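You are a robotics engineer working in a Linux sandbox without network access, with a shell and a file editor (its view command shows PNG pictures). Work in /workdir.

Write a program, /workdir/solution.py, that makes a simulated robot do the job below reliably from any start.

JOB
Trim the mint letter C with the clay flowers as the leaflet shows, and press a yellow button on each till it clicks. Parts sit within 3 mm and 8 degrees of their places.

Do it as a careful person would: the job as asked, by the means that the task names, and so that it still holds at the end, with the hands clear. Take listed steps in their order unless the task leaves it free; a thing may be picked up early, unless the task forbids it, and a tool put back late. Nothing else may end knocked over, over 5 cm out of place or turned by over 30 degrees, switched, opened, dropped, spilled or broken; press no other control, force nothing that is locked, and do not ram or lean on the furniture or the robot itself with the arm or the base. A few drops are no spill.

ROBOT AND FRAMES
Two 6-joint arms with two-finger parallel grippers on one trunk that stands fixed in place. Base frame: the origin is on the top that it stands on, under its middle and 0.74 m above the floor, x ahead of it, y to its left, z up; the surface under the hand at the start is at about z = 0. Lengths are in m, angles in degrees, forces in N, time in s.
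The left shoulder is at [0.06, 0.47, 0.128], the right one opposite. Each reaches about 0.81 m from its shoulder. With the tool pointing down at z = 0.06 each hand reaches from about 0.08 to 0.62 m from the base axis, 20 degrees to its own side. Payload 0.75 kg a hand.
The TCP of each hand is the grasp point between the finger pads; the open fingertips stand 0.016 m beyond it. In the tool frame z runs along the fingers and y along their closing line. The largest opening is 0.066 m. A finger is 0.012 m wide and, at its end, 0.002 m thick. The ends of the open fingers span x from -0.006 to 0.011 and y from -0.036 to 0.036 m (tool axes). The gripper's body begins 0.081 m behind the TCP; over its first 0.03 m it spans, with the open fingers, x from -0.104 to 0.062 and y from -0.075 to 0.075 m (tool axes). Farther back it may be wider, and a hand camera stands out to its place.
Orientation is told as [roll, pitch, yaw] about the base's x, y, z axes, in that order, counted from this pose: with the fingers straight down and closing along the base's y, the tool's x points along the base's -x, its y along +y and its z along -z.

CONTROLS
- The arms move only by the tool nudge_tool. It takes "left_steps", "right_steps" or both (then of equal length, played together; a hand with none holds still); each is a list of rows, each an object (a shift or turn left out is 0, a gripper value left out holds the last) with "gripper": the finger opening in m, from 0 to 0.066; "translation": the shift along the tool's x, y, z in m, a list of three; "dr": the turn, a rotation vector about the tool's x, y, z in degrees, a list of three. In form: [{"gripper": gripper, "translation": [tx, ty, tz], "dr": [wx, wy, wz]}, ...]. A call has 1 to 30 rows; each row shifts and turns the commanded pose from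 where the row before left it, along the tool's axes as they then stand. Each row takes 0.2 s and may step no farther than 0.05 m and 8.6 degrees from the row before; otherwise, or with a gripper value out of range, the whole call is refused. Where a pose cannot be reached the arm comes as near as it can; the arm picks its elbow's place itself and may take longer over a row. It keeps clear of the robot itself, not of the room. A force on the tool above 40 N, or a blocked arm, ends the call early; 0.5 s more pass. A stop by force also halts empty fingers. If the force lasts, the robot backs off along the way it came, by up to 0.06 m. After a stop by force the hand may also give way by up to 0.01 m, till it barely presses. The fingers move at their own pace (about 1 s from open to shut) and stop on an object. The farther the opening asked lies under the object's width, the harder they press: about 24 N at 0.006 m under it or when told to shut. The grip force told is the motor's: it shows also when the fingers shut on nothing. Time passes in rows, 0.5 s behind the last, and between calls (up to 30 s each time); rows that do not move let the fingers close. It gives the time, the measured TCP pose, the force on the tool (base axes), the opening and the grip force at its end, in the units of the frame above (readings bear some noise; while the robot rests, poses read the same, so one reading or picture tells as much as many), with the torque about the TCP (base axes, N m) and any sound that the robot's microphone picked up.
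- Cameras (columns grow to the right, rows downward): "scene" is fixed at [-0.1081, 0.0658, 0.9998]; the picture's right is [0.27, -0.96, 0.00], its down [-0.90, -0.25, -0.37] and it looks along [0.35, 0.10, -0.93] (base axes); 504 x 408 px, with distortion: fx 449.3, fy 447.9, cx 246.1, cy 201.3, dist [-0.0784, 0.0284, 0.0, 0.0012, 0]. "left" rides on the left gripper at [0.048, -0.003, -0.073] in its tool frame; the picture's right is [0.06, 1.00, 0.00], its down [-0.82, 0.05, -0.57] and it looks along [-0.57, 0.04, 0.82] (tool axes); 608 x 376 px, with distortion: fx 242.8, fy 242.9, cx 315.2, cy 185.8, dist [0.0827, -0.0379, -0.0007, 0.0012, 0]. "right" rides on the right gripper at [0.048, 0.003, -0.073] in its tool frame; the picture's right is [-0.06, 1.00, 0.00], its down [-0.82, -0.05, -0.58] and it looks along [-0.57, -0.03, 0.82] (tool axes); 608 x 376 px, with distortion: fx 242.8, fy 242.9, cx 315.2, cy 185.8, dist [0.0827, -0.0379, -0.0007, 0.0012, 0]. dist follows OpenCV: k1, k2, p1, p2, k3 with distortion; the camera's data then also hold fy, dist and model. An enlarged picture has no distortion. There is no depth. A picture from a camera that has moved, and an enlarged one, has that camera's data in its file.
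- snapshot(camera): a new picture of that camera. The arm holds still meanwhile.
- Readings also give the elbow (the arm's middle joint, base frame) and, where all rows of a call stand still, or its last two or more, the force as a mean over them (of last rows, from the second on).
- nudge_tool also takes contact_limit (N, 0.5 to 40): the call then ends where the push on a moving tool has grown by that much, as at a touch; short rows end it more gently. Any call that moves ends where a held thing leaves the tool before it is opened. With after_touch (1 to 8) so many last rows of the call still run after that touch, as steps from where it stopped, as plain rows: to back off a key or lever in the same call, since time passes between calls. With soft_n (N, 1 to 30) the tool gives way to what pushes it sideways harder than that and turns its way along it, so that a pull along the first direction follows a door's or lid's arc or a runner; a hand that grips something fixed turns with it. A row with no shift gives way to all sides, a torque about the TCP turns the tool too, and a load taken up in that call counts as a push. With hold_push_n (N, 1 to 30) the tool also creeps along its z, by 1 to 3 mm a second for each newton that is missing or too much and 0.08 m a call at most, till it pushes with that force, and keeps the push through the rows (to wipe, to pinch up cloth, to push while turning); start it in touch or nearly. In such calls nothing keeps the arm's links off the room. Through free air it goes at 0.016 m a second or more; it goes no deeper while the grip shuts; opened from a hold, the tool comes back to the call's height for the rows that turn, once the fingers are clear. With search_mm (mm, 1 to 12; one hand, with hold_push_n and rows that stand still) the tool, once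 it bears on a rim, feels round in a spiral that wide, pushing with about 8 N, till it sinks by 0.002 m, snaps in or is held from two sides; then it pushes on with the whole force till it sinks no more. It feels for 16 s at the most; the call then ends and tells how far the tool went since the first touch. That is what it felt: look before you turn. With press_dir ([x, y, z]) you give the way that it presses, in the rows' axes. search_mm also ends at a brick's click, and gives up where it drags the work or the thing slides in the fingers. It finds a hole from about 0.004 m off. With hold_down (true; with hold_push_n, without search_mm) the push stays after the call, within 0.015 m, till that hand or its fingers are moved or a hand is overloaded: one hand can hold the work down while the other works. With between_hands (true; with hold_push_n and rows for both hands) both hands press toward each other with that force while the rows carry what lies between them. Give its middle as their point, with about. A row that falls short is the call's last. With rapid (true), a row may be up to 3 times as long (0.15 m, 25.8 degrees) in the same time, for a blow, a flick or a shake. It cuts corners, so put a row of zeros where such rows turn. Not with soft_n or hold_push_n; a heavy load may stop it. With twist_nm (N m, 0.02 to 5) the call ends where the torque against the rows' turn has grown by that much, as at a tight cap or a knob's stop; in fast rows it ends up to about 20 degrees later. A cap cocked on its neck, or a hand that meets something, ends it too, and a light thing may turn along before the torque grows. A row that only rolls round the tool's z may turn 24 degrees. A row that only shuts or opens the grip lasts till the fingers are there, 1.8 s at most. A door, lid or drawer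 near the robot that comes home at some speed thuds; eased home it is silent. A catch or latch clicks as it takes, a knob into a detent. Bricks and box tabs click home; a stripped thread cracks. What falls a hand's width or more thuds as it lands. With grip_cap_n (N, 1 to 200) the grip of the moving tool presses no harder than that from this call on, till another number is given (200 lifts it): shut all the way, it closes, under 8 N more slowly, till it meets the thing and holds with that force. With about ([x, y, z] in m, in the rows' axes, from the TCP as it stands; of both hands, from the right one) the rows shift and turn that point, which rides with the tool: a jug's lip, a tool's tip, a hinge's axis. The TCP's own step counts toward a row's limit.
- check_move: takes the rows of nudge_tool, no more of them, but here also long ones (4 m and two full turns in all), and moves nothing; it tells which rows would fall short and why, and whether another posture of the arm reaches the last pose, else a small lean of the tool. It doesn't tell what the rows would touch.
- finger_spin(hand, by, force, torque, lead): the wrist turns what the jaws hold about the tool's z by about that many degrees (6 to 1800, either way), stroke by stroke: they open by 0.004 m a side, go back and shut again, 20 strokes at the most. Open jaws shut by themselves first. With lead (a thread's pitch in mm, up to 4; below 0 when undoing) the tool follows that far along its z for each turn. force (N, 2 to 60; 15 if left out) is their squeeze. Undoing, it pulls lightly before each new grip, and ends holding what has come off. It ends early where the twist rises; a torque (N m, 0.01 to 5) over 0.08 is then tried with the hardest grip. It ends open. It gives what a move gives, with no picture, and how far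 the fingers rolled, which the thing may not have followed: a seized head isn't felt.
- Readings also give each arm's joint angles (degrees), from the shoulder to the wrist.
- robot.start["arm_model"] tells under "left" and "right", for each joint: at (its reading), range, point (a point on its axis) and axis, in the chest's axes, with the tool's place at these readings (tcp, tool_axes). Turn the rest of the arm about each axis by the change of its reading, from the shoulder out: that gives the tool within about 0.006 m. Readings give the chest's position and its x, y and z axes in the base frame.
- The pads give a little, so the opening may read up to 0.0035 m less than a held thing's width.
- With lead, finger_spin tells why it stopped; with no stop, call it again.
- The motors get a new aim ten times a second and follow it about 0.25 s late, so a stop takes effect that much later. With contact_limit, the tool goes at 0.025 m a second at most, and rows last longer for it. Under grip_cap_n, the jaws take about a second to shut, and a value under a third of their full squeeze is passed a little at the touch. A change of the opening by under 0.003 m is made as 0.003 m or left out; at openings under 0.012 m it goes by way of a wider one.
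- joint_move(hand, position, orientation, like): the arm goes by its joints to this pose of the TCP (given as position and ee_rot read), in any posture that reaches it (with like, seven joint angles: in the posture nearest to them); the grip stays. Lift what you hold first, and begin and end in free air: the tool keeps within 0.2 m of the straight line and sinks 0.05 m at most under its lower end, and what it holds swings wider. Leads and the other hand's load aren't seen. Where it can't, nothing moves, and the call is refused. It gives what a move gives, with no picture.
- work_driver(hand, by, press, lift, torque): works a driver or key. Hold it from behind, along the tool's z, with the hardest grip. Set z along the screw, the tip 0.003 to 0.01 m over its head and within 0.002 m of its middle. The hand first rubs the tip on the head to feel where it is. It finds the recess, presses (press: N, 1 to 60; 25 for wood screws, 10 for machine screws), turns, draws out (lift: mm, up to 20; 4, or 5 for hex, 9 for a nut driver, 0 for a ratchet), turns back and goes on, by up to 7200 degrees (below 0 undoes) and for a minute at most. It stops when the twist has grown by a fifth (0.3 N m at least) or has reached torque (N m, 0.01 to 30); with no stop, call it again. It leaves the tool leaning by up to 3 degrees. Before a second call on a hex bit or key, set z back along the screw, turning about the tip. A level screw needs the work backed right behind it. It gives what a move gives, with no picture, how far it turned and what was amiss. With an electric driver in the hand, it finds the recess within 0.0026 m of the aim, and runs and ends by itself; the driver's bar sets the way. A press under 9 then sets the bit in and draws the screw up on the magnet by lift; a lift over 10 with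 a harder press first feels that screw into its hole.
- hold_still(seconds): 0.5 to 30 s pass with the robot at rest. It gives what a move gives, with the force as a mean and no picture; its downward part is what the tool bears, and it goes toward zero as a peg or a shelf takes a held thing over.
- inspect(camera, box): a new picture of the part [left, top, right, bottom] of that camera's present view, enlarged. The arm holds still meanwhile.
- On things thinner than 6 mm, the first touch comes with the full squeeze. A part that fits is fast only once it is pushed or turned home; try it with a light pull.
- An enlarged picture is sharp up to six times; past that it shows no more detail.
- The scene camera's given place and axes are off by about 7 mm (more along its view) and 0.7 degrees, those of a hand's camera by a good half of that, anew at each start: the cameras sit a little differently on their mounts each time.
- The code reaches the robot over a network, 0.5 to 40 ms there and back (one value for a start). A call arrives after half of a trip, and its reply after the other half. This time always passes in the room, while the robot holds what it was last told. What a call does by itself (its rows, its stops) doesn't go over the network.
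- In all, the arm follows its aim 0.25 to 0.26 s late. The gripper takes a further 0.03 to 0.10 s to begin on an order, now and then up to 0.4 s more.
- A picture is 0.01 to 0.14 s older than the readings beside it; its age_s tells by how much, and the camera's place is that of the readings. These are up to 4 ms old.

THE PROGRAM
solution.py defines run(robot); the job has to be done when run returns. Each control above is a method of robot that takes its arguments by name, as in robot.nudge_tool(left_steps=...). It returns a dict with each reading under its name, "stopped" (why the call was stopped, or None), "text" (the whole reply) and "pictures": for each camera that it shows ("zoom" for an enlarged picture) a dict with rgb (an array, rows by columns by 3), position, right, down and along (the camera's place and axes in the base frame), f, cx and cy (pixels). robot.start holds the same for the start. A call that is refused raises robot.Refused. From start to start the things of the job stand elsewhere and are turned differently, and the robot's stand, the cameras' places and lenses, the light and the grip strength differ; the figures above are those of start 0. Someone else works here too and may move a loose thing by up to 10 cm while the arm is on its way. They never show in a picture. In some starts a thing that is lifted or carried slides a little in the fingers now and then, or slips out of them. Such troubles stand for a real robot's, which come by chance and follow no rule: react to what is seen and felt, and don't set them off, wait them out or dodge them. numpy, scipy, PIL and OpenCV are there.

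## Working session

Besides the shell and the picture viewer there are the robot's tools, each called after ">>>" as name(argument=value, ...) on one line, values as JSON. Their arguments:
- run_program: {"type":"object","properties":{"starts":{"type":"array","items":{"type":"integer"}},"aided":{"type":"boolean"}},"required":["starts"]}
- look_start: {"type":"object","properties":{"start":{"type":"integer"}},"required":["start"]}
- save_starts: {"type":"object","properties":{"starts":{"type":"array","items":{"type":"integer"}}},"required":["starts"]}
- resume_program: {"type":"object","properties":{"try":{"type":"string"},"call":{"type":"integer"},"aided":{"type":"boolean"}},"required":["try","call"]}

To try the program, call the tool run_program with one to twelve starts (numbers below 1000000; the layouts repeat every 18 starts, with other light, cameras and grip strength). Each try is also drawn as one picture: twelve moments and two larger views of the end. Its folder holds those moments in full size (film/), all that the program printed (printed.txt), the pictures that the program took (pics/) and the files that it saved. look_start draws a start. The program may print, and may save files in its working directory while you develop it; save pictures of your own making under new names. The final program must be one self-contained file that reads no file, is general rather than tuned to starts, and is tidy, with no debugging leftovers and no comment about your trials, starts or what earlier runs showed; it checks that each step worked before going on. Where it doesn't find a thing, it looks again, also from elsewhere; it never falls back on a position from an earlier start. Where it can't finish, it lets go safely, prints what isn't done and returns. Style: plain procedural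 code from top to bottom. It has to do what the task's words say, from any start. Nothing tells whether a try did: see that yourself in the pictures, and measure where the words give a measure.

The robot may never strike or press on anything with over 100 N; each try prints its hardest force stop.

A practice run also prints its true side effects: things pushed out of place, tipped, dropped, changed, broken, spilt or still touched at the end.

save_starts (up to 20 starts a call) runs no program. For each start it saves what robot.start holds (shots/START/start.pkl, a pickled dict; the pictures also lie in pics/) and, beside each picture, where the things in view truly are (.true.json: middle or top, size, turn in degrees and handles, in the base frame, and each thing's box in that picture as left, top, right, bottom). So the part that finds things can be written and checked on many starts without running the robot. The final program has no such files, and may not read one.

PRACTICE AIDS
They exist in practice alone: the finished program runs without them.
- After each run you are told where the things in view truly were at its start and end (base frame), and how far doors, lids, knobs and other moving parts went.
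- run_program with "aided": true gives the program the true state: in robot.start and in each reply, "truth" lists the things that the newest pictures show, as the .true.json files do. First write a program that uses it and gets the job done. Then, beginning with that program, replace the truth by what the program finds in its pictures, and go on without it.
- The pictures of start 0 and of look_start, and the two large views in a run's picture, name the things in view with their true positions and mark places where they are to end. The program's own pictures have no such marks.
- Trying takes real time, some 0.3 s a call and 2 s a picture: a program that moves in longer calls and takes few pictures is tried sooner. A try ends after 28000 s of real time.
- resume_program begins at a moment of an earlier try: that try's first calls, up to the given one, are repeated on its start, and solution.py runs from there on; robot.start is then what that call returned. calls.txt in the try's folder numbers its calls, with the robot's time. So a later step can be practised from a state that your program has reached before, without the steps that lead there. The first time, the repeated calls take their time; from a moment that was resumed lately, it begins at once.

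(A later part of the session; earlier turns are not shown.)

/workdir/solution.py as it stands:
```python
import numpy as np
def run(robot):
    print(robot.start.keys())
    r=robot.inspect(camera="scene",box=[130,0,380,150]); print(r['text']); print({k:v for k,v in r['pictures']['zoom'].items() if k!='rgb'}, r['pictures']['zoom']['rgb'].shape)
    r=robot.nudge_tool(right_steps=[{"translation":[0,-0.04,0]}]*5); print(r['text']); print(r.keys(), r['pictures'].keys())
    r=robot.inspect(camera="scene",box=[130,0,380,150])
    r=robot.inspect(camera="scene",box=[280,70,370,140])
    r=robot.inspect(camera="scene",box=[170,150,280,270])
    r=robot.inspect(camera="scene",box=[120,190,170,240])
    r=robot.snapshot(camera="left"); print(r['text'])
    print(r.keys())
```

View /workdir/v/a.png

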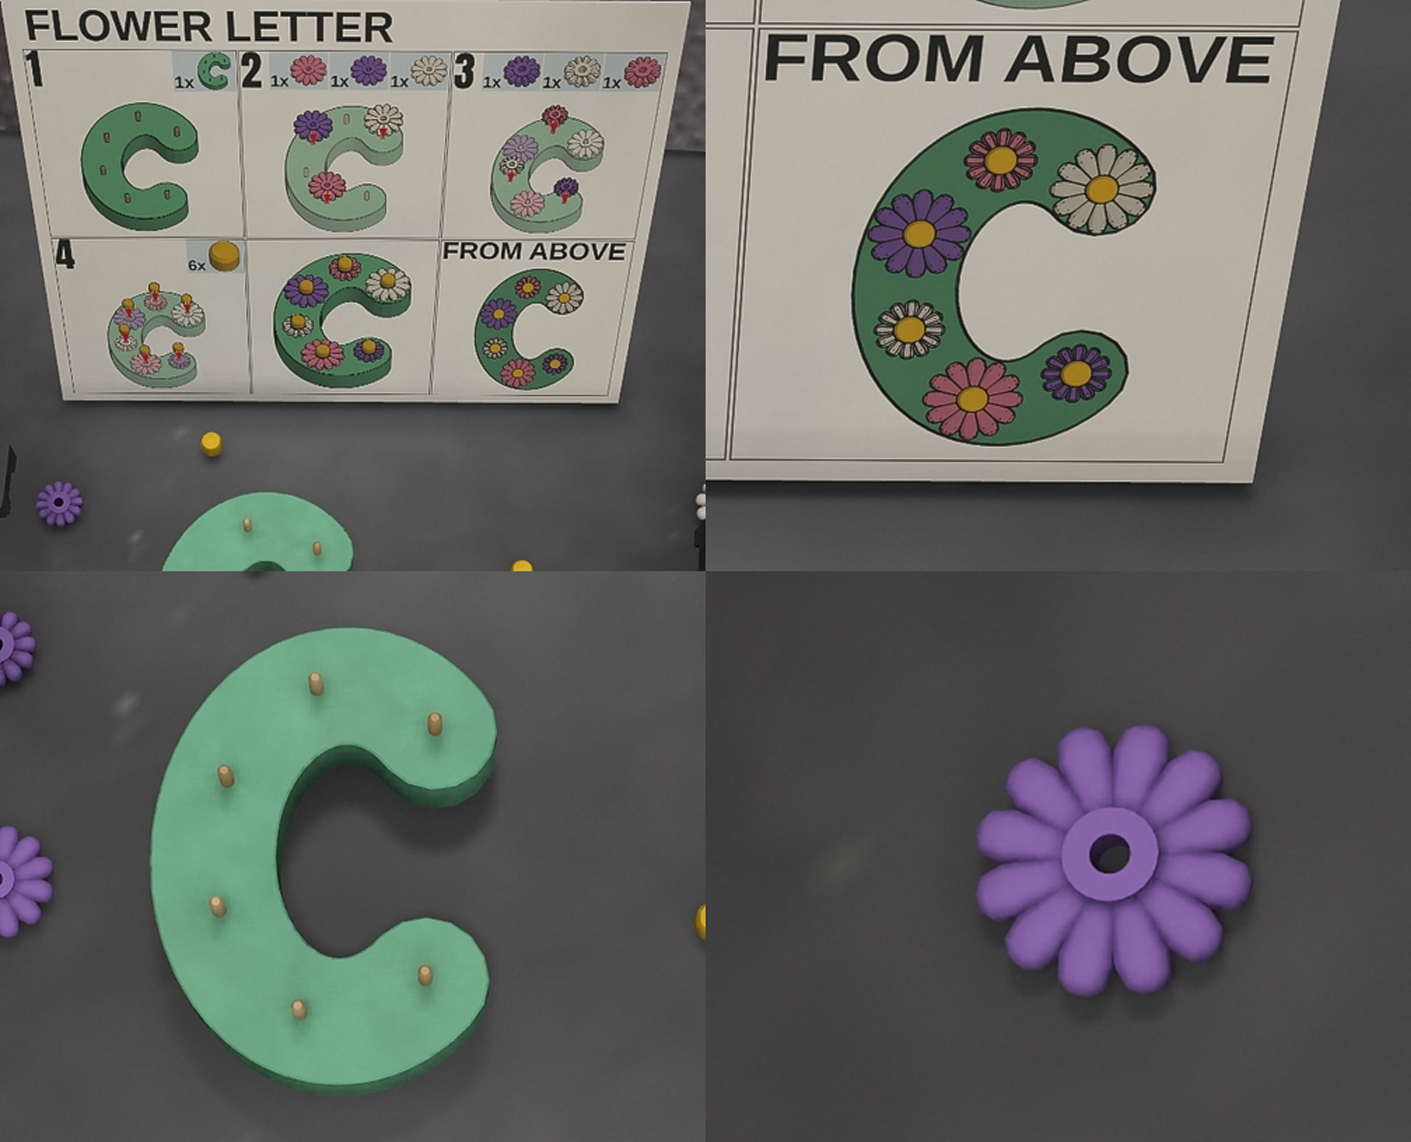

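View /workdir/runs/002_start6/film.png

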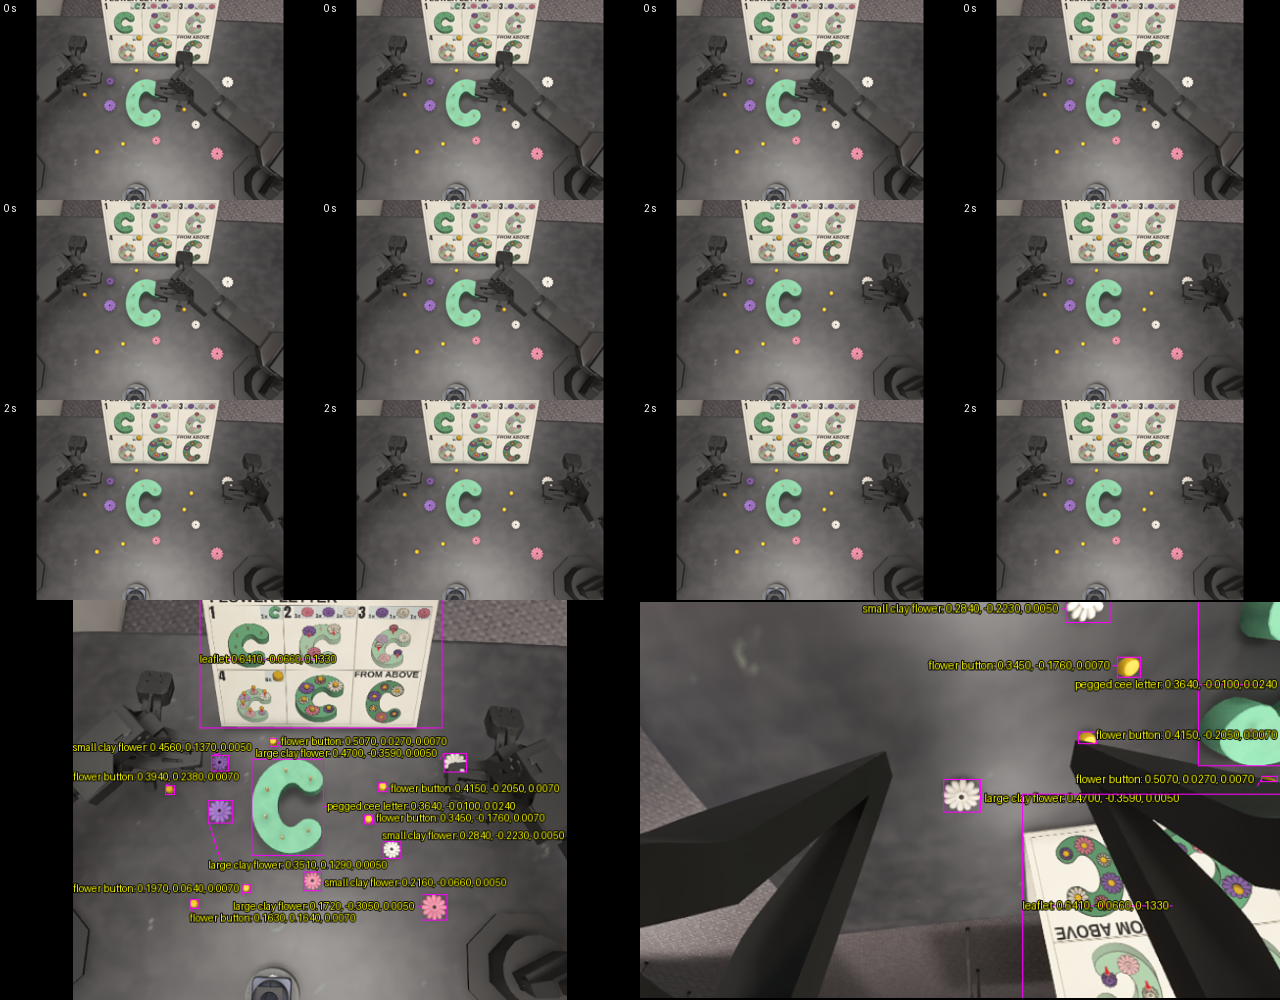

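```bash
cd /workdir; cat > lib0.py <<'E'
import numpy as np, pickle, time
from scipy.spatial.transform import Rotation as Rot
R0=np.diag([-1.,1,-1])
LOG=[]
def rot(rpy): return Rot.from_euler('xyz',rpy,degrees=True).as_matrix()@R0
S={}
def upd(r,tag=''):
    if 'left_position' in r: S['r']=r
    LOG.append((tag,{k:v for k,v in r.items() if k not in('pictures','text')}))
    return r
def pose(h): 
    r=S['r']; return np.array(r[h+'_position']),rot(r[h+'_ee_rot'])
def rows(p0,Ra,p1,Rb,step=0.04,ang=8,g=None):
    rv=Rot.from_matrix(Ra.T@Rb).as_rotvec(degrees=True)
    n=int(max(1,np.ceil(np.linalg.norm(p1-p0)/step),np.ceil(np.linalg.norm(rv)/ang)))
    out=[];R=Ra
    for i in range(n):
        d={'translation':(R.T@(p1-p0)/n).tolist(),'dr':(rv/n).tolist()}
        if g is not None: d['gripper']=g
        out.append(d); R=R@Rot.from_rotvec(rv/n,degrees=True).as_matrix()
    return out
def go(robot,h,p,rpy,g=None,step=0.04,**kw):
    p0,Ra=pose(h)
    rs=rows(p0,Ra,np.array(p,float),rot(rpy),step=step,g=g)
    for i in range(0,len(rs),30):
        r=upd(robot.nudge_tool(**{h+'_steps':rs[i:i+30]},**kw),'go')
    show(h,r,'go %s %s'%(np.round(p,4),rpy))
    return r
def rel(robot,h,d,n=1,g=None,**kw):
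    p0,Ra=pose(h)
    row={'translation':(Ra.T@np.array(d,float)/n).tolist()}
    if g is not None: row['gripper']=g
    r=upd(robot.nudge_tool(**{h+'_steps':[row]*n},**kw),'rel'); show(h,r,'rel %s'%(d,)); return r
def show(h,r,tag=''):
    print(tag,'->',r['t'],r[h+'_position'],r[h+'_ee_rot'],'F',r[h+'_force'],'w',r[h+'_gripper_width'],r[h+'_grip_force'],r['stopped'] or '',{k:v for k,v in r.items() if 'sound' in k or 'heard' in k} or '')
PICS=[]
def snap(robot,h,box=None,tag=''):
    r=robot.snapshot(camera=h) if box is None else robot.inspect(camera=h,box=box)
    pic=r['pictures'][h if box is None else 'zoom']
    PICS.append(dict(cam=h,box=box,tag=tag,pic=pic,truth=r.get('truth'),read={k:v for k,v in S['r'].items() if k not in('pictures','text','truth')}))
    return pic
def save(): pickle.dump((LOG,PICS),open('log.pkl','wb'))
E
cat lib0.py > solution.py; cat >> solution.py <<'E'
def run(robot):
    upd(robot.start)
    go(robot,'left',[0.25,0.35,0.2],[0,0,0])
    h='right'
    for yaw,p in [(0,[0.34,-0.01,0.13]),(0,[0.36,0.02,0.08]),(0,[0.32,-0.02,0.08]),(45,[0.34,-0.03,0.11]),(90,[0.36,-0.03,0.11]),(135,[0.37,-0.03,0.11]),(170,[0.38,-0.01,0.11]),(90,[0.36,-0.06,0.16]),(0,[0.31,-0.01,0.16]),(-45,[0.34,0.01,0.11]),(-90,[0.36,0.01,0.11]),(0,[0.33,-0.01,0.09])]:
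        go(robot,h,p,[0,0,yaw]); snap(robot,h,tag='view')
    for i in range(2): rel(robot,h,[0,0,0])
    snap(robot,h,tag='still')
    for ax in range(3):
        for s in [1,1,1,1,1,1,-1,-1,-1,-1,-1,-1]:
            d=[0,0,0]; d[ax]=0.001*s
            rel(robot,h,d); snap(robot,h,tag='step')
    print(robot.check_move(right_steps=[{'translation':[0,0.1,0]},{'translation':[0,0.1,0]},{'translation':[0,0.1,0]}]))
    save()
E
```

```text
(no output)
```

>>> run_program(starts=[6], aided=true)

```text
start 6: the program ran to its end; ended at 52 s after 101 calls; force stops 0; side effects: none; picture: runs/003_start6/film.png
truly, at the start (base frame, m): pegged cee letter middle [0.364, -0.01, 0.024], turned -90.0 degrees; large clay flower middle [0.47, -0.359, 0.005], turned 106.0 degrees; small clay flower middle [0.216, -0.066, 0.005], turned -173.0 degrees; large clay flower middle [0.351, 0.129, 0.005], turned 170.0 degrees; small clay flower middle [0.284, -0.223, 0.005], turned 21.0 degrees; large clay flower middle [0.172, -0.305, 0.005], turned 1.0 degrees; small clay flower middle [0.456, 0.137, 0.005], turned -172.0 degrees; flower button middle [0.394, 0.238, 0.007], turned 177.0 degrees; flower button middle [0.163, 0.164, 0.007], turned 62.0 degrees; flower button middle [0.507, 0.027, 0.007], turned 149.0 degrees; flower button middle [0.197, 0.064, 0.007], turned 85.0 degrees; flower button middle [0.415, -0.205, 0.007], turned 125.0 degrees; flower button middle [0.345, -0.176, 0.007], turned 11.0 degrees; leaflet middle [0.641, -0.066, 0.133], turned -88.0 degrees
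truly, at the end (base frame, m): pegged cee letter middle [0.359, -0.018, 0.024], turned -85.0 degrees; large clay flower middle [0.47, -0.359, 0.005], turned 106.0 degrees; small clay flower middle [0.216, -0.066, 0.005], turned -173.0 degrees; large clay flower middle [0.351, 0.129, 0.005], turned 170.0 degrees; large clay flower middle [0.172, -0.305, 0.005], turned 1.0 degrees; small clay flower middle [0.456, 0.137, 0.005], turned -172.0 degrees; flower button middle [0.394, 0.238, 0.007], turned 177.0 degrees; flower button middle [0.163, 0.164, 0.007], turned 62.0 degrees; flower button middle [0.507, 0.027, 0.007], turned 149.0 degrees; flower button middle [0.197, 0.064, 0.007], turned 85.0 degrees; flower button middle [0.415, -0.205, 0.007], turned 125.0 degrees; flower button middle [0.345, -0.176, 0.007], turned 11.0 degrees; leaflet middle [0.641, -0.066, 0.133], turned -88.0 degrees
4, -1.2] w 0.0659 0.0  
rel [0, 0, -0.001] -> 51.5 [0.3298, -0.0103, 0.079] [-1.2, 0.6, -0.8] F [9.8, 18.4, 1.9] w 0.0659 0.0  
rel [0, 0, -0.001] -> 52.2 [0.3294, -0.0111, 0.0763] [-1.3, 0.6, -0.8] F [11.3, 20.0, 1.7] w 0.0659 0.1  
{'stopped': None, 'text': 'right hand would fall short: row 1, 2, 3 (row 1: the arm is stretched; short by 0.042 m and 0.0 degrees; no clear posture reaches the last pose from here)', 'right hand would fall short': 'row 1, 2, 3 (row 1: the arm is stretched; short by 0.042 m and 0.0 degrees; no clear posture reaches the last pose from here)', 'truth': [{'name': 'pegged cee letter', 'centre': [0.359, -0.018, 0.024], 'size': [0.142, 0.196, 0.048], 'yaw': -85.0, 'tilt': 0, 'foot_top_z': [0.0, 0.048]}, {'name': 'large clay flower', 'centre': [0.47, -0.359, 0.005], 'size': [0.049, 0.049, 0.009], 'yaw': 106.0, 'tilt': 0, 'foot_top_z': [0.0, 0.009]}, {'name':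 'small clay flower', 'centre': [0.216, -0.066, 0.005], 'size': [0.034, 0.034, 0.009], 'yaw': -173.0, 'tilt': 0, 'foot_top_z': [0.0, 0.009]}, {'name': 'large clay flower', 'centre': [0.351, 0.129, 0.005], 'size': [0.049, 0.049, 0.009], 'yaw': 170.0, 'tilt': 0, 'foot_top_z': [0.0, 0.009]}, {'name': 'small clay flower', 'centre': [0.284, -0.223, 0.005], 'size': [0.034, 0.034, 0.009], 'yaw': 21.0, 'tilt': 0, 'foot_top_z': [0.0, 0.009]}, {'name': 'large clay flower', 'centre': [0.172, -0.305, 0.005], 'size': [0.049, 0.049, 0.009], 'yaw': 1.0, 'tilt': 0, 'foot_top_z': [0.0, 0.009]}, {'name': 'small clay flower', 'centre': [0.456, 0.137, 0.005], 'size': [0.034, 0.034, 0.009], 'yaw': -172.0, 'tilt': 0, 'foot_top_z': [0.0, 0.009]}, {'name': 'flower button', 'centre': [0.394, 0.238, 0.007], 'size': [0.016, 0.016, 0.013], 'yaw': 177.0, 'tilt': 0, 'foot_top_z': [0.0, 0.013]}, {'name': 'flower button', 'centre': [0.163, 0.164, 0.007], 'size': [0.016, 0.016, 0.013], 'yaw': 62.0, 'tilt': 0, 'foot_top_z': [0.0, 0.013]}, {'name': 'flower button', 'centre': [0.507, 0.027, 0.007], 'size': [0.016, 0.016, 0.013], 'yaw': 149.0, 'tilt': 0, 'foot_top_z': [0.0, 0.013]}, {'name': 'flower button', 'centre': [0.197, 0.064, 0.007], 'size': [0.016, 0.016, 0.013], 'yaw': 85.0, 'tilt': 0, 'foot_top_z': [0.0, 0.013]}, {'name': 'flower button', 'centre': [0.345, -0.176, 0.007], 'size': [0.016, 0.016, 0.013], 'yaw': 11.0, 'tilt': 0, 'foot_top_z': [0.0, 0.013]}, {'name': 'leaflet', 'centre': [0.641, -0.066, 0.133], 'size': [0.42, 0.193, 0.265], 'yaw': -88.0, 'tilt': 0, 'foot_top_z': [0.0, 0.265]}], 'pictures': {}}
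```

```bash
cd /workdir; ls runs/*
```

```text
runs/002_start6:
calls.txt
film
film.png
pics
printed.txt
solution.py

runs/003_start6:
calls.txt
film
film.png
log.pkl
pics
printed.txt
solution.py
```

```bash
cd /workdir; cut -c1-170 runs/003_start6/printed.txt | head -56; cat > mont.py <<'E'
import sys,cv2,numpy as np
def mont(ims,out,cols=3,scale=1.0):
    H=max(i.shape[0] for i in ims);W=max(i.shape[1] for i in ims)
    ims=[cv2.copyMakeBorder(i,0,H-i.shape[0],0,W-i.shape[1],cv2.BORDER_CONSTANT) for i in ims]
    while len(ims)%cols: ims.append(np.zeros_like(ims[0]))
    m=np.vstack([np.hstack(ims[r:r+cols]) for r in range(0,len(ims),cols)])
    if scale!=1: m=cv2.resize(m,None,fx=scale,fy=scale,interpolation=cv2.INTER_AREA if scale<1 else cv2.INTER_CUBIC)
    cv2.imwrite(out,m)
if __name__=='__main__':
    ims=[]
    for f in sys.argv[4:]:
        i=cv2.imread(f); cv2.putText(i,f.split('/')[-1][:-4],(4,14),0,0.5,(0,255,255),1); ims.append(i)
    mont(ims,sys.argv[1],int(sys.argv[2]),float(sys.argv[3]))
E
python3 mont.py v/a.png 3 0.85 $(ls runs/003_start6/pics/*right.png | sed -n 2,13p)
```

```text
go [0.25 0.35 0.2 ] [0, 0, 0] -> 1.7 [0.2515, 0.3471, 0.1991] [-0.3, -0.1, 0.2] F [7.6, -5.5, 3.7] w 0.0659 0.1  
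go [ 0.34 -0.01  0.13] [0, 0, 0] -> 3.0 [0.3407, -0.0137, 0.1325] [0.0, -0.2, -0.1] F [-11.2, -21.0, -5.9] w 0.0659 0.1  
go [0.36 0.02 0.08] [0, 0, 0] -> 4.0 [0.3587, 0.0216, 0.0798] [-0.4, 0.2, 0.0] F [-14.7, -25.4, -4.5] w 0.0659 0.0  
go [ 0.32 -0.02  0.08] [0, 0, 0] -> 5.1 [0.3196, -0.0193, 0.0623] [-1.2, 1.0, 0.0] F [13.3, 21.0, -0.6] w 0.0659 0.1  
go [ 0.34 -0.03  0.11] [0, 0, 45] -> 6.9 [0.3378, -0.0313, 0.1067] [-0.2, 0.3, 45.1] F [-0.6, -1.1, -8.6] w 0.0659 0.0  
go [ 0.36 -0.03  0.11] [0, 0, 90] -> 8.6 [0.3597, -0.0288, 0.1319] [-1.2, -1.9, 89.7] F [-13.9, -18.6, -5.7] w 0.0659 0.0  
go [ 0.37 -0.03  0.11] [0, 0, 135] -> 10.5 [0.3709, -0.0288, 0.1092] [-0.2, -0.2, 135.4] F [-0.6, 1.2, 1.3] w 0.0659 0.0  
go [ 0.38 -0.01  0.11] [0, 0, 170] -> 12.1 [0.3804, -0.0123, 0.1095] [0.0, 0.1, 169.6] F [-15.5, -23.8, -6.4] w 0.0659 0.1  
go [ 0.36 -0.06  0.16] [0, 0, 90] -> 14.6 [0.3612, -0.0563, 0.1444] [1.0, 1.6, 91.0] F [15.0, 20.2, 4.5] w 0.0659 0.0  
go [ 0.31 -0.01  0.16] [0, 0, 0] -> 17.6 [0.31, -0.0144, 0.17] [0.8, -0.5, -0.6] F [-3.7, -8.7, -4.8] w 0.0659 0.0  
go [0.34 0.01 0.11] [0, 0, -45] -> 19.3 [0.339, 0.0117, 0.1178] [0.4, 0.2, -44.5] F [-14.1, -22.7, -5.8] w 0.0659 0.1  
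go [0.36 0.01 0.11] [0, 0, -90] -> 21.1 [0.3604, 0.0122, 0.1096] [0.3, 0.1, -90.0] F [-5.2, -7.7, 0.3] w 0.0659 0.1  
go [ 0.33 -0.01  0.09] [0, 0, 0] -> 24.1 [0.3327, -0.0119, 0.0729] [-1.6, 0.8, -1.2] F [13.4, 22.4, 0.5] w 0.0659 0.0  
rel [0, 0, 0] -> 24.8 [0.3325, -0.0122, 0.0729] [-1.6, 0.8, -1.1] F [14.0, 22.0, 0.9] w 0.0659 0.0  
rel [0, 0, 0] -> 25.5 [0.3324, -0.0122, 0.073] [-1.6, 0.8, -1.1] F [13.3, 21.7, 0.4] w 0.0659 0.0  
rel [0.001, 0, 0] -> 26.3 [0.3323, -0.0122, 0.0732] [-1.6, 0.8, -1.1] F [5.8, 10.4, -2.4] w 0.0659 0.1  
rel [0.001, 0, 0] -> 27.0 [0.3323, -0.0121, 0.0734] [-1.6, 0.8, -1.0] F [0.5, 1.8, -5.2] w 0.0659 0.1  
rel [0.001, 0, 0] -> 27.7 [0.3323, -0.0121, 0.074] [-1.5, 0.8, -0.9] F [-3.7, -6.7, -7.5] w 0.0659 0.1  
rel [0.001, 0, 0] -> 28.5 [0.3327, -0.0115, 0.0755] [-1.4, 0.7, -0.8] F [-5.6, -6.9, -6.1] w 0.0659 0.0  
rel [0.001, 0, 0] -> 29.2 [0.3332, -0.0116, 0.076] [-1.3, 0.7, -0.8] F [-2.5, -3.9, -4.7] w 0.0659 0.0  
rel [0.001, 0, 0] -> 29.9 [0.3348, -0.0114, 0.0771] [-1.2, 0.6, -0.8] F [-6.5, -8.5, -6.7] w 0.0659 0.1  
rel [-0.001, 0, 0] -> 30.7 [0.3349, -0.0114, 0.0773] [-1.2, 0.6, -0.8] F [7.2, 12.2, -0.5] w 0.0659 0.1  
rel [-0.001, 0, 0] -> 31.4 [0.3349, -0.0115, 0.0774] [-1.2, 0.6, -0.8] F [7.3, 12.9, -0.2] w 0.0659 0.0  
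rel [-0.001, 0, 0] -> 32.1 [0.3349, -0.0115, 0.0775] [-1.2, 0.6, -0.8] F [5.5, 7.9, -1.2] w 0.0659 0.1  
rel [-0.001, 0, 0] -> 32.9 [0.3348, -0.0115, 0.0776] [-1.2, 0.6, -0.8] F [8.2, 15.0, 0.0] w 0.0659 0.0  
rel [-0.001, 0, 0] -> 33.6 [0.3337, -0.0118, 0.0761] [-1.3, 0.6, -0.8] F [12.5, 20.4, 1.9] w 0.0659 0.0  
rel [-0.001, 0, 0] -> 34.4 [0.3327, -0.012, 0.0746] [-1.4, 0.7, -0.8] F [12.8, 20.4, 1.8] w 0.0659 0.1  
rel [0, 0.001, 0] -> 35.1 [0.3318, -0.0116, 0.0749] [-1.4, 0.7, -0.8] F [1.5, 2.0, -2.7] w 0.0659 0.0  
rel [0, 0.001, 0] -> 35.9 [0.331, -0.011, 0.0749] [-1.4, 0.7, -0.8] F [-1.5, -3.8, -5.7] w 0.0659 0.1  
rel [0, 0.001, 0] -> 36.7 [0.3309, -0.011, 0.0752] [-1.4, 0.7, -0.8] F [-3.2, -7.5, -6.6] w 0.0659 0.0  
rel [0, 0.001, 0] -> 37.4 [0.3309, -0.0096, 0.0781] [-1.1, 0.5, -0.8] F [-4.8, -11.6, -6.4] w 0.0659 0.1  
rel [0, 0.001, 0] -> 38.1 [0.3311, -0.0081, 0.0812] [-0.9, 0.4, -0.8] F [-7.4, -14.1, -5.7] w 0.0659 0.1  
rel [0, 0.001, 0] -> 38.9 [0.3302, -0.0073, 0.0814] [-0.9, 0.4, -0.7] F [-7.6, -13.7, -5.3] w 0.0659 0.1  
rel [0, -0.001, 0] -> 39.6 [0.3301, -0.0071, 0.0816] [-0.8, 0.4, -0.7] F [-3.4, -6.8, -3.3] w 0.0659 0.1  
rel [0, -0.001, 0] -> 40.5 [0.3302, -0.007, 0.0818] [-0.8, 0.4, -0.7] F [5.1, 8.9, 0.5] w 0.0659 0.1  
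rel [0, -0.001, 0] -> 41.2 [0.3301, -0.0076, 0.0804] [-0.9, 0.4, -0.7] F [9.3, 15.9, 2.7] w 0.0659 0.0  
rel [0, -0.001, 0] -> 41.9 [0.3301, -0.0077, 0.0803] [-0.9, 0.4, -0.7] F [8.2, 15.4, 1.6] w 0.0659 0.0  
rel [0, -0.001, 0] -> 42.7 [0.3295, -0.0092, 0.0777] [-1.1, 0.5, -0.8] F [10.9, 19.1, 2.8] w 0.0659 0.0  
rel [0, -0.001, 0] -> 43.4 [0.3289, -0.0105, 0.0742] [-1.4, 0.7, -0.8] F [12.0, 22.1, 0.3] w 0.0659 0.0  
rel [0, 0, 0.001] -> 44.1 [0.329, -0.0106, 0.0743] [-1.4, 0.7, -0.8] F [4.0, 8.8, -3.9] w 0.0659 0.1  
rel [0, 0, 0.001] -> 44.9 [0.329, -0.0106, 0.0745] [-1.4, 0.7, -0.8] F [4.4, 8.7, -3.1] w 0.0659 0.1  
rel [0, 0, 0.001] -> 45.6 [0.3287, -0.0114, 0.075] [-1.6, 0.8, -0.8] F [1.1, 4.2, -4.1] w 0.0659 0.2  
rel [0, 0, 0.001] -> 46.4 [0.3284, -0.0122, 0.0753] [-1.7, 0.9, -0.8] F [-1.8, -3.4, -6.3] w 0.0659 0.2  
rel [0, 0, 0.001] -> 47.1 [0.3287, -0.0115, 0.0776] [-1.7, 0.9, -0.8] F [-3.7, -5.4, -6.0] w 0.0659 0.0  
rel [0, 0, 0.001] -> 47.8 [0.3287, -0.0116, 0.0781] [-1.7, 0.9, -0.8] F [0.3, 1.3, -5.7] w 0.0659 0.1  
rel [0, 0, -0.001] -> 48.6 [0.3288, -0.0119, 0.0783] [-1.7, 0.9, -0.8] F [6.4, 10.7, -2.0] w 0.0659 0.0  
rel [0, 0, -0.001] -> 49.3 [0.3289, -0.0118, 0.0785] [-1.6, 0.8, -0.8] F [6.9, 12.6, -0.4] w 0.0659 0.0  
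rel [0, 0, -0.001] -> 50.0 [0.3292, -0.0115, 0.0786] [-1.5, 0.8, -0.8] F [7.4, 12.9, 0.1] w 0.0659 0.2  
rel [0, 0, -0.001] -> 50.8 [0.3291, -0.0113, 0.0786] [-1.4, 0.7, -0.8] F [4.7, 10.4, -1.2] w 0.0659 0.0  
rel [0, 0, -0.001] -> 51.5 [0.3298, -0.0103, 0.079] [-1.2, 0.6, -0.8] F [9.8, 18.4, 1.9] w 0.0659 0.0  
rel [0, 0, -0.001] -> 52.2 [0.3294, -0.0111, 0.0763] [-1.3, 0.6, -0.8] F [11.3, 20.0, 1.7] w 0.0659 0.1  
{'stopped': None, 'text': 'right hand would fall short: row 1, 2, 3 (row 1: the arm is stretched; short by 0.042 m and 0.0 degrees; no clear posture reaches the last pose
```

View /workdir/v/a.png

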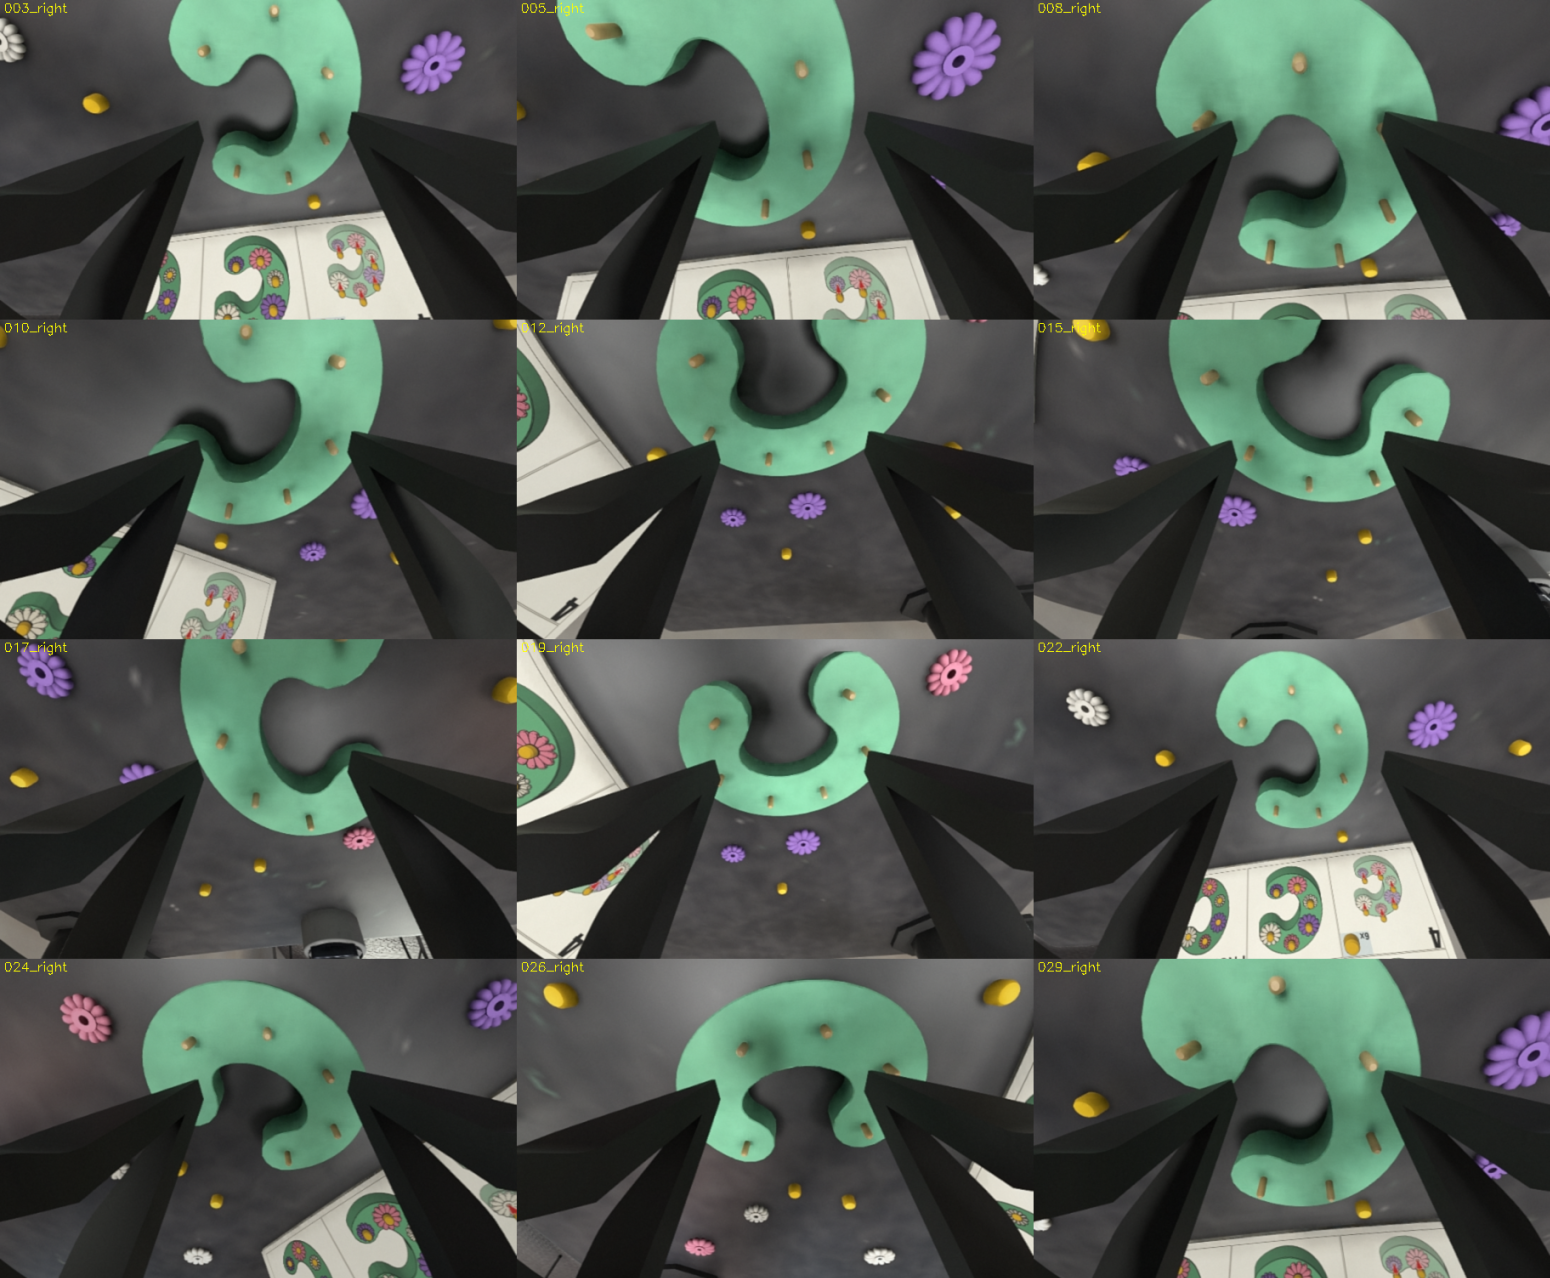

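```bash
cd /workdir; cat > vis0.py <<'E'
import numpy as np, cv2, json, pickle
from scipy.spatial.transform import Rotation as Rot
from scipy.ndimage import map_coordinates, gaussian_filter1d
def loadpic(f):
    p=json.load(open(f[:-4]+'.json')); p['rgb']=cv2.imread(f)[:,:,::-1].copy(); return p
def cam_pose(p):
    R=np.array([p['right'],p['down'],p['along']],float).T
    u,s,v=np.linalg.svd(R); T=np.eye(4); T[:3,:3]=u@v; T[:3,3]=p['position']; return T
def K(p): return np.array([[p['f'],0,p['cx']],[0,p.get('fy',p['f']),p['cy']],[0,0,1.]])
def D(p): return np.array(p.get('dist',[0,0,0,0,0]),float)
def proj(p,X):
    x=X[...,0]/X[...,2]; y=X[...,1]/X[...,2]; k1,k2,p1,p2,k3=D(p); r=x*x+y*y
    g=1+k1*r+k2*r*r+k3*r**3
    return np.stack([p['f']*(x*g+2*p1*x*y+p2*(r+2*x*x))+p['cx'],p.get('fy',p['f'])*(y*g+p1*(r+2*y*y)+2*p2*x*y)+p['cy']],-1)
def rays(p,uv):
    n=cv2.undistortPointsIter(np.asarray(uv,float).reshape(-1,1,2),K(p),D(p),None,None,(3,30,1e-9)).reshape(-1,2)
    return np.c_[n,np.ones(len(n))]
def ap(T,X): return X@T[:3,:3].T+T[:3,3]
def mk(rv,t):
    T=np.eye(4); T[:3,:3]=Rot.from_rotvec(rv).as_matrix(); T[:3,3]=t; return T
inv=np.linalg.inv
def onplane(p,T,uv,z):
    d=rays(p,uv)@T[:3,:3].T; return T[:3,3]+d*((z-T[2,3])/d[:,2])[:,None]
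def resample(P,n):
    Q=np.vstack([P,P[:1]]); s=np.r_[0,np.cumsum(np.linalg.norm(np.diff(Q,axis=0),axis=1))]
    t=np.linspace(0,s[-1],n,endpoint=False); return np.c_[np.interp(t,s,Q[:,0]),np.interp(t,s,Q[:,1])]
E
cat > m1.py <<'E'
from vis0 import *
p=loadpic('runs/002_start6/pics/005_zoom.png'); T=cam_pose(p)
im=p['rgb'].astype(float)
m=((im[...,1]>150)|((im[...,0]>im[...,2]+25)&(im[...,1]<150)&(im[...,0]>90))).astype(np.uint8)
m=cv2.morphologyEx(m,cv2.MORPH_OPEN,np.ones((3,3)))
c=max(cv2.findContours(m,cv2.RETR_EXTERNAL,cv2.CHAIN_APPROX_NONE)[0],key=len)[:,0].astype(float)
W=onplane(p,T,c,0.03)
L=np.c_[-W[:,1],W[:,0]]
print(L.min(0),L.max(0),L.max(0)-L.min(0)); mid=(L.min(0)+L.max(0))/2; L-=mid
pg=np.array([[435,718],[316,679],[224,770],[216,902],[298,1005],[425,971]])-[0,571]; pg=pg/1.4
W=onplane(p,T,pg,0.048); PG=np.c_[-W[:,1],W[:,0]]-mid; print(PG)
L=resample(gaussian_filter1d(L,2,axis=0,mode='wrap'),300)
a=np.sum(L[:,0]*np.roll(L[:,1],-1)-L[:,1]*np.roll(L[:,0],-1))
if a<0: L=L[::-1]
pickle.dump((L,PG),open('letter0.pkl','wb'))
E
python3 m1.py; python3 -c "
import matplotlib; print(matplotlib.__version__)"
```

```text
[-0.05547695  0.25552408] [0.08549993 0.45064275] [0.14097688 0.19511867]
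[[ 0.04597125  0.05296187]
 [-0.00416006  0.06832433]
 [-0.04020949  0.02770091]
 [-0.04027122 -0.02812124]
 [-0.00487575 -0.06941294]
 [ 0.04563734 -0.05385269]]Traceback (most recent call last):
  File "<string>", line 2, in <module>
    import matplotlib; print(matplotlib.__version__)
    ^^^^^^^^^^^^^^^^^
ModuleNotFoundError: No module named 'matplotlib'
```

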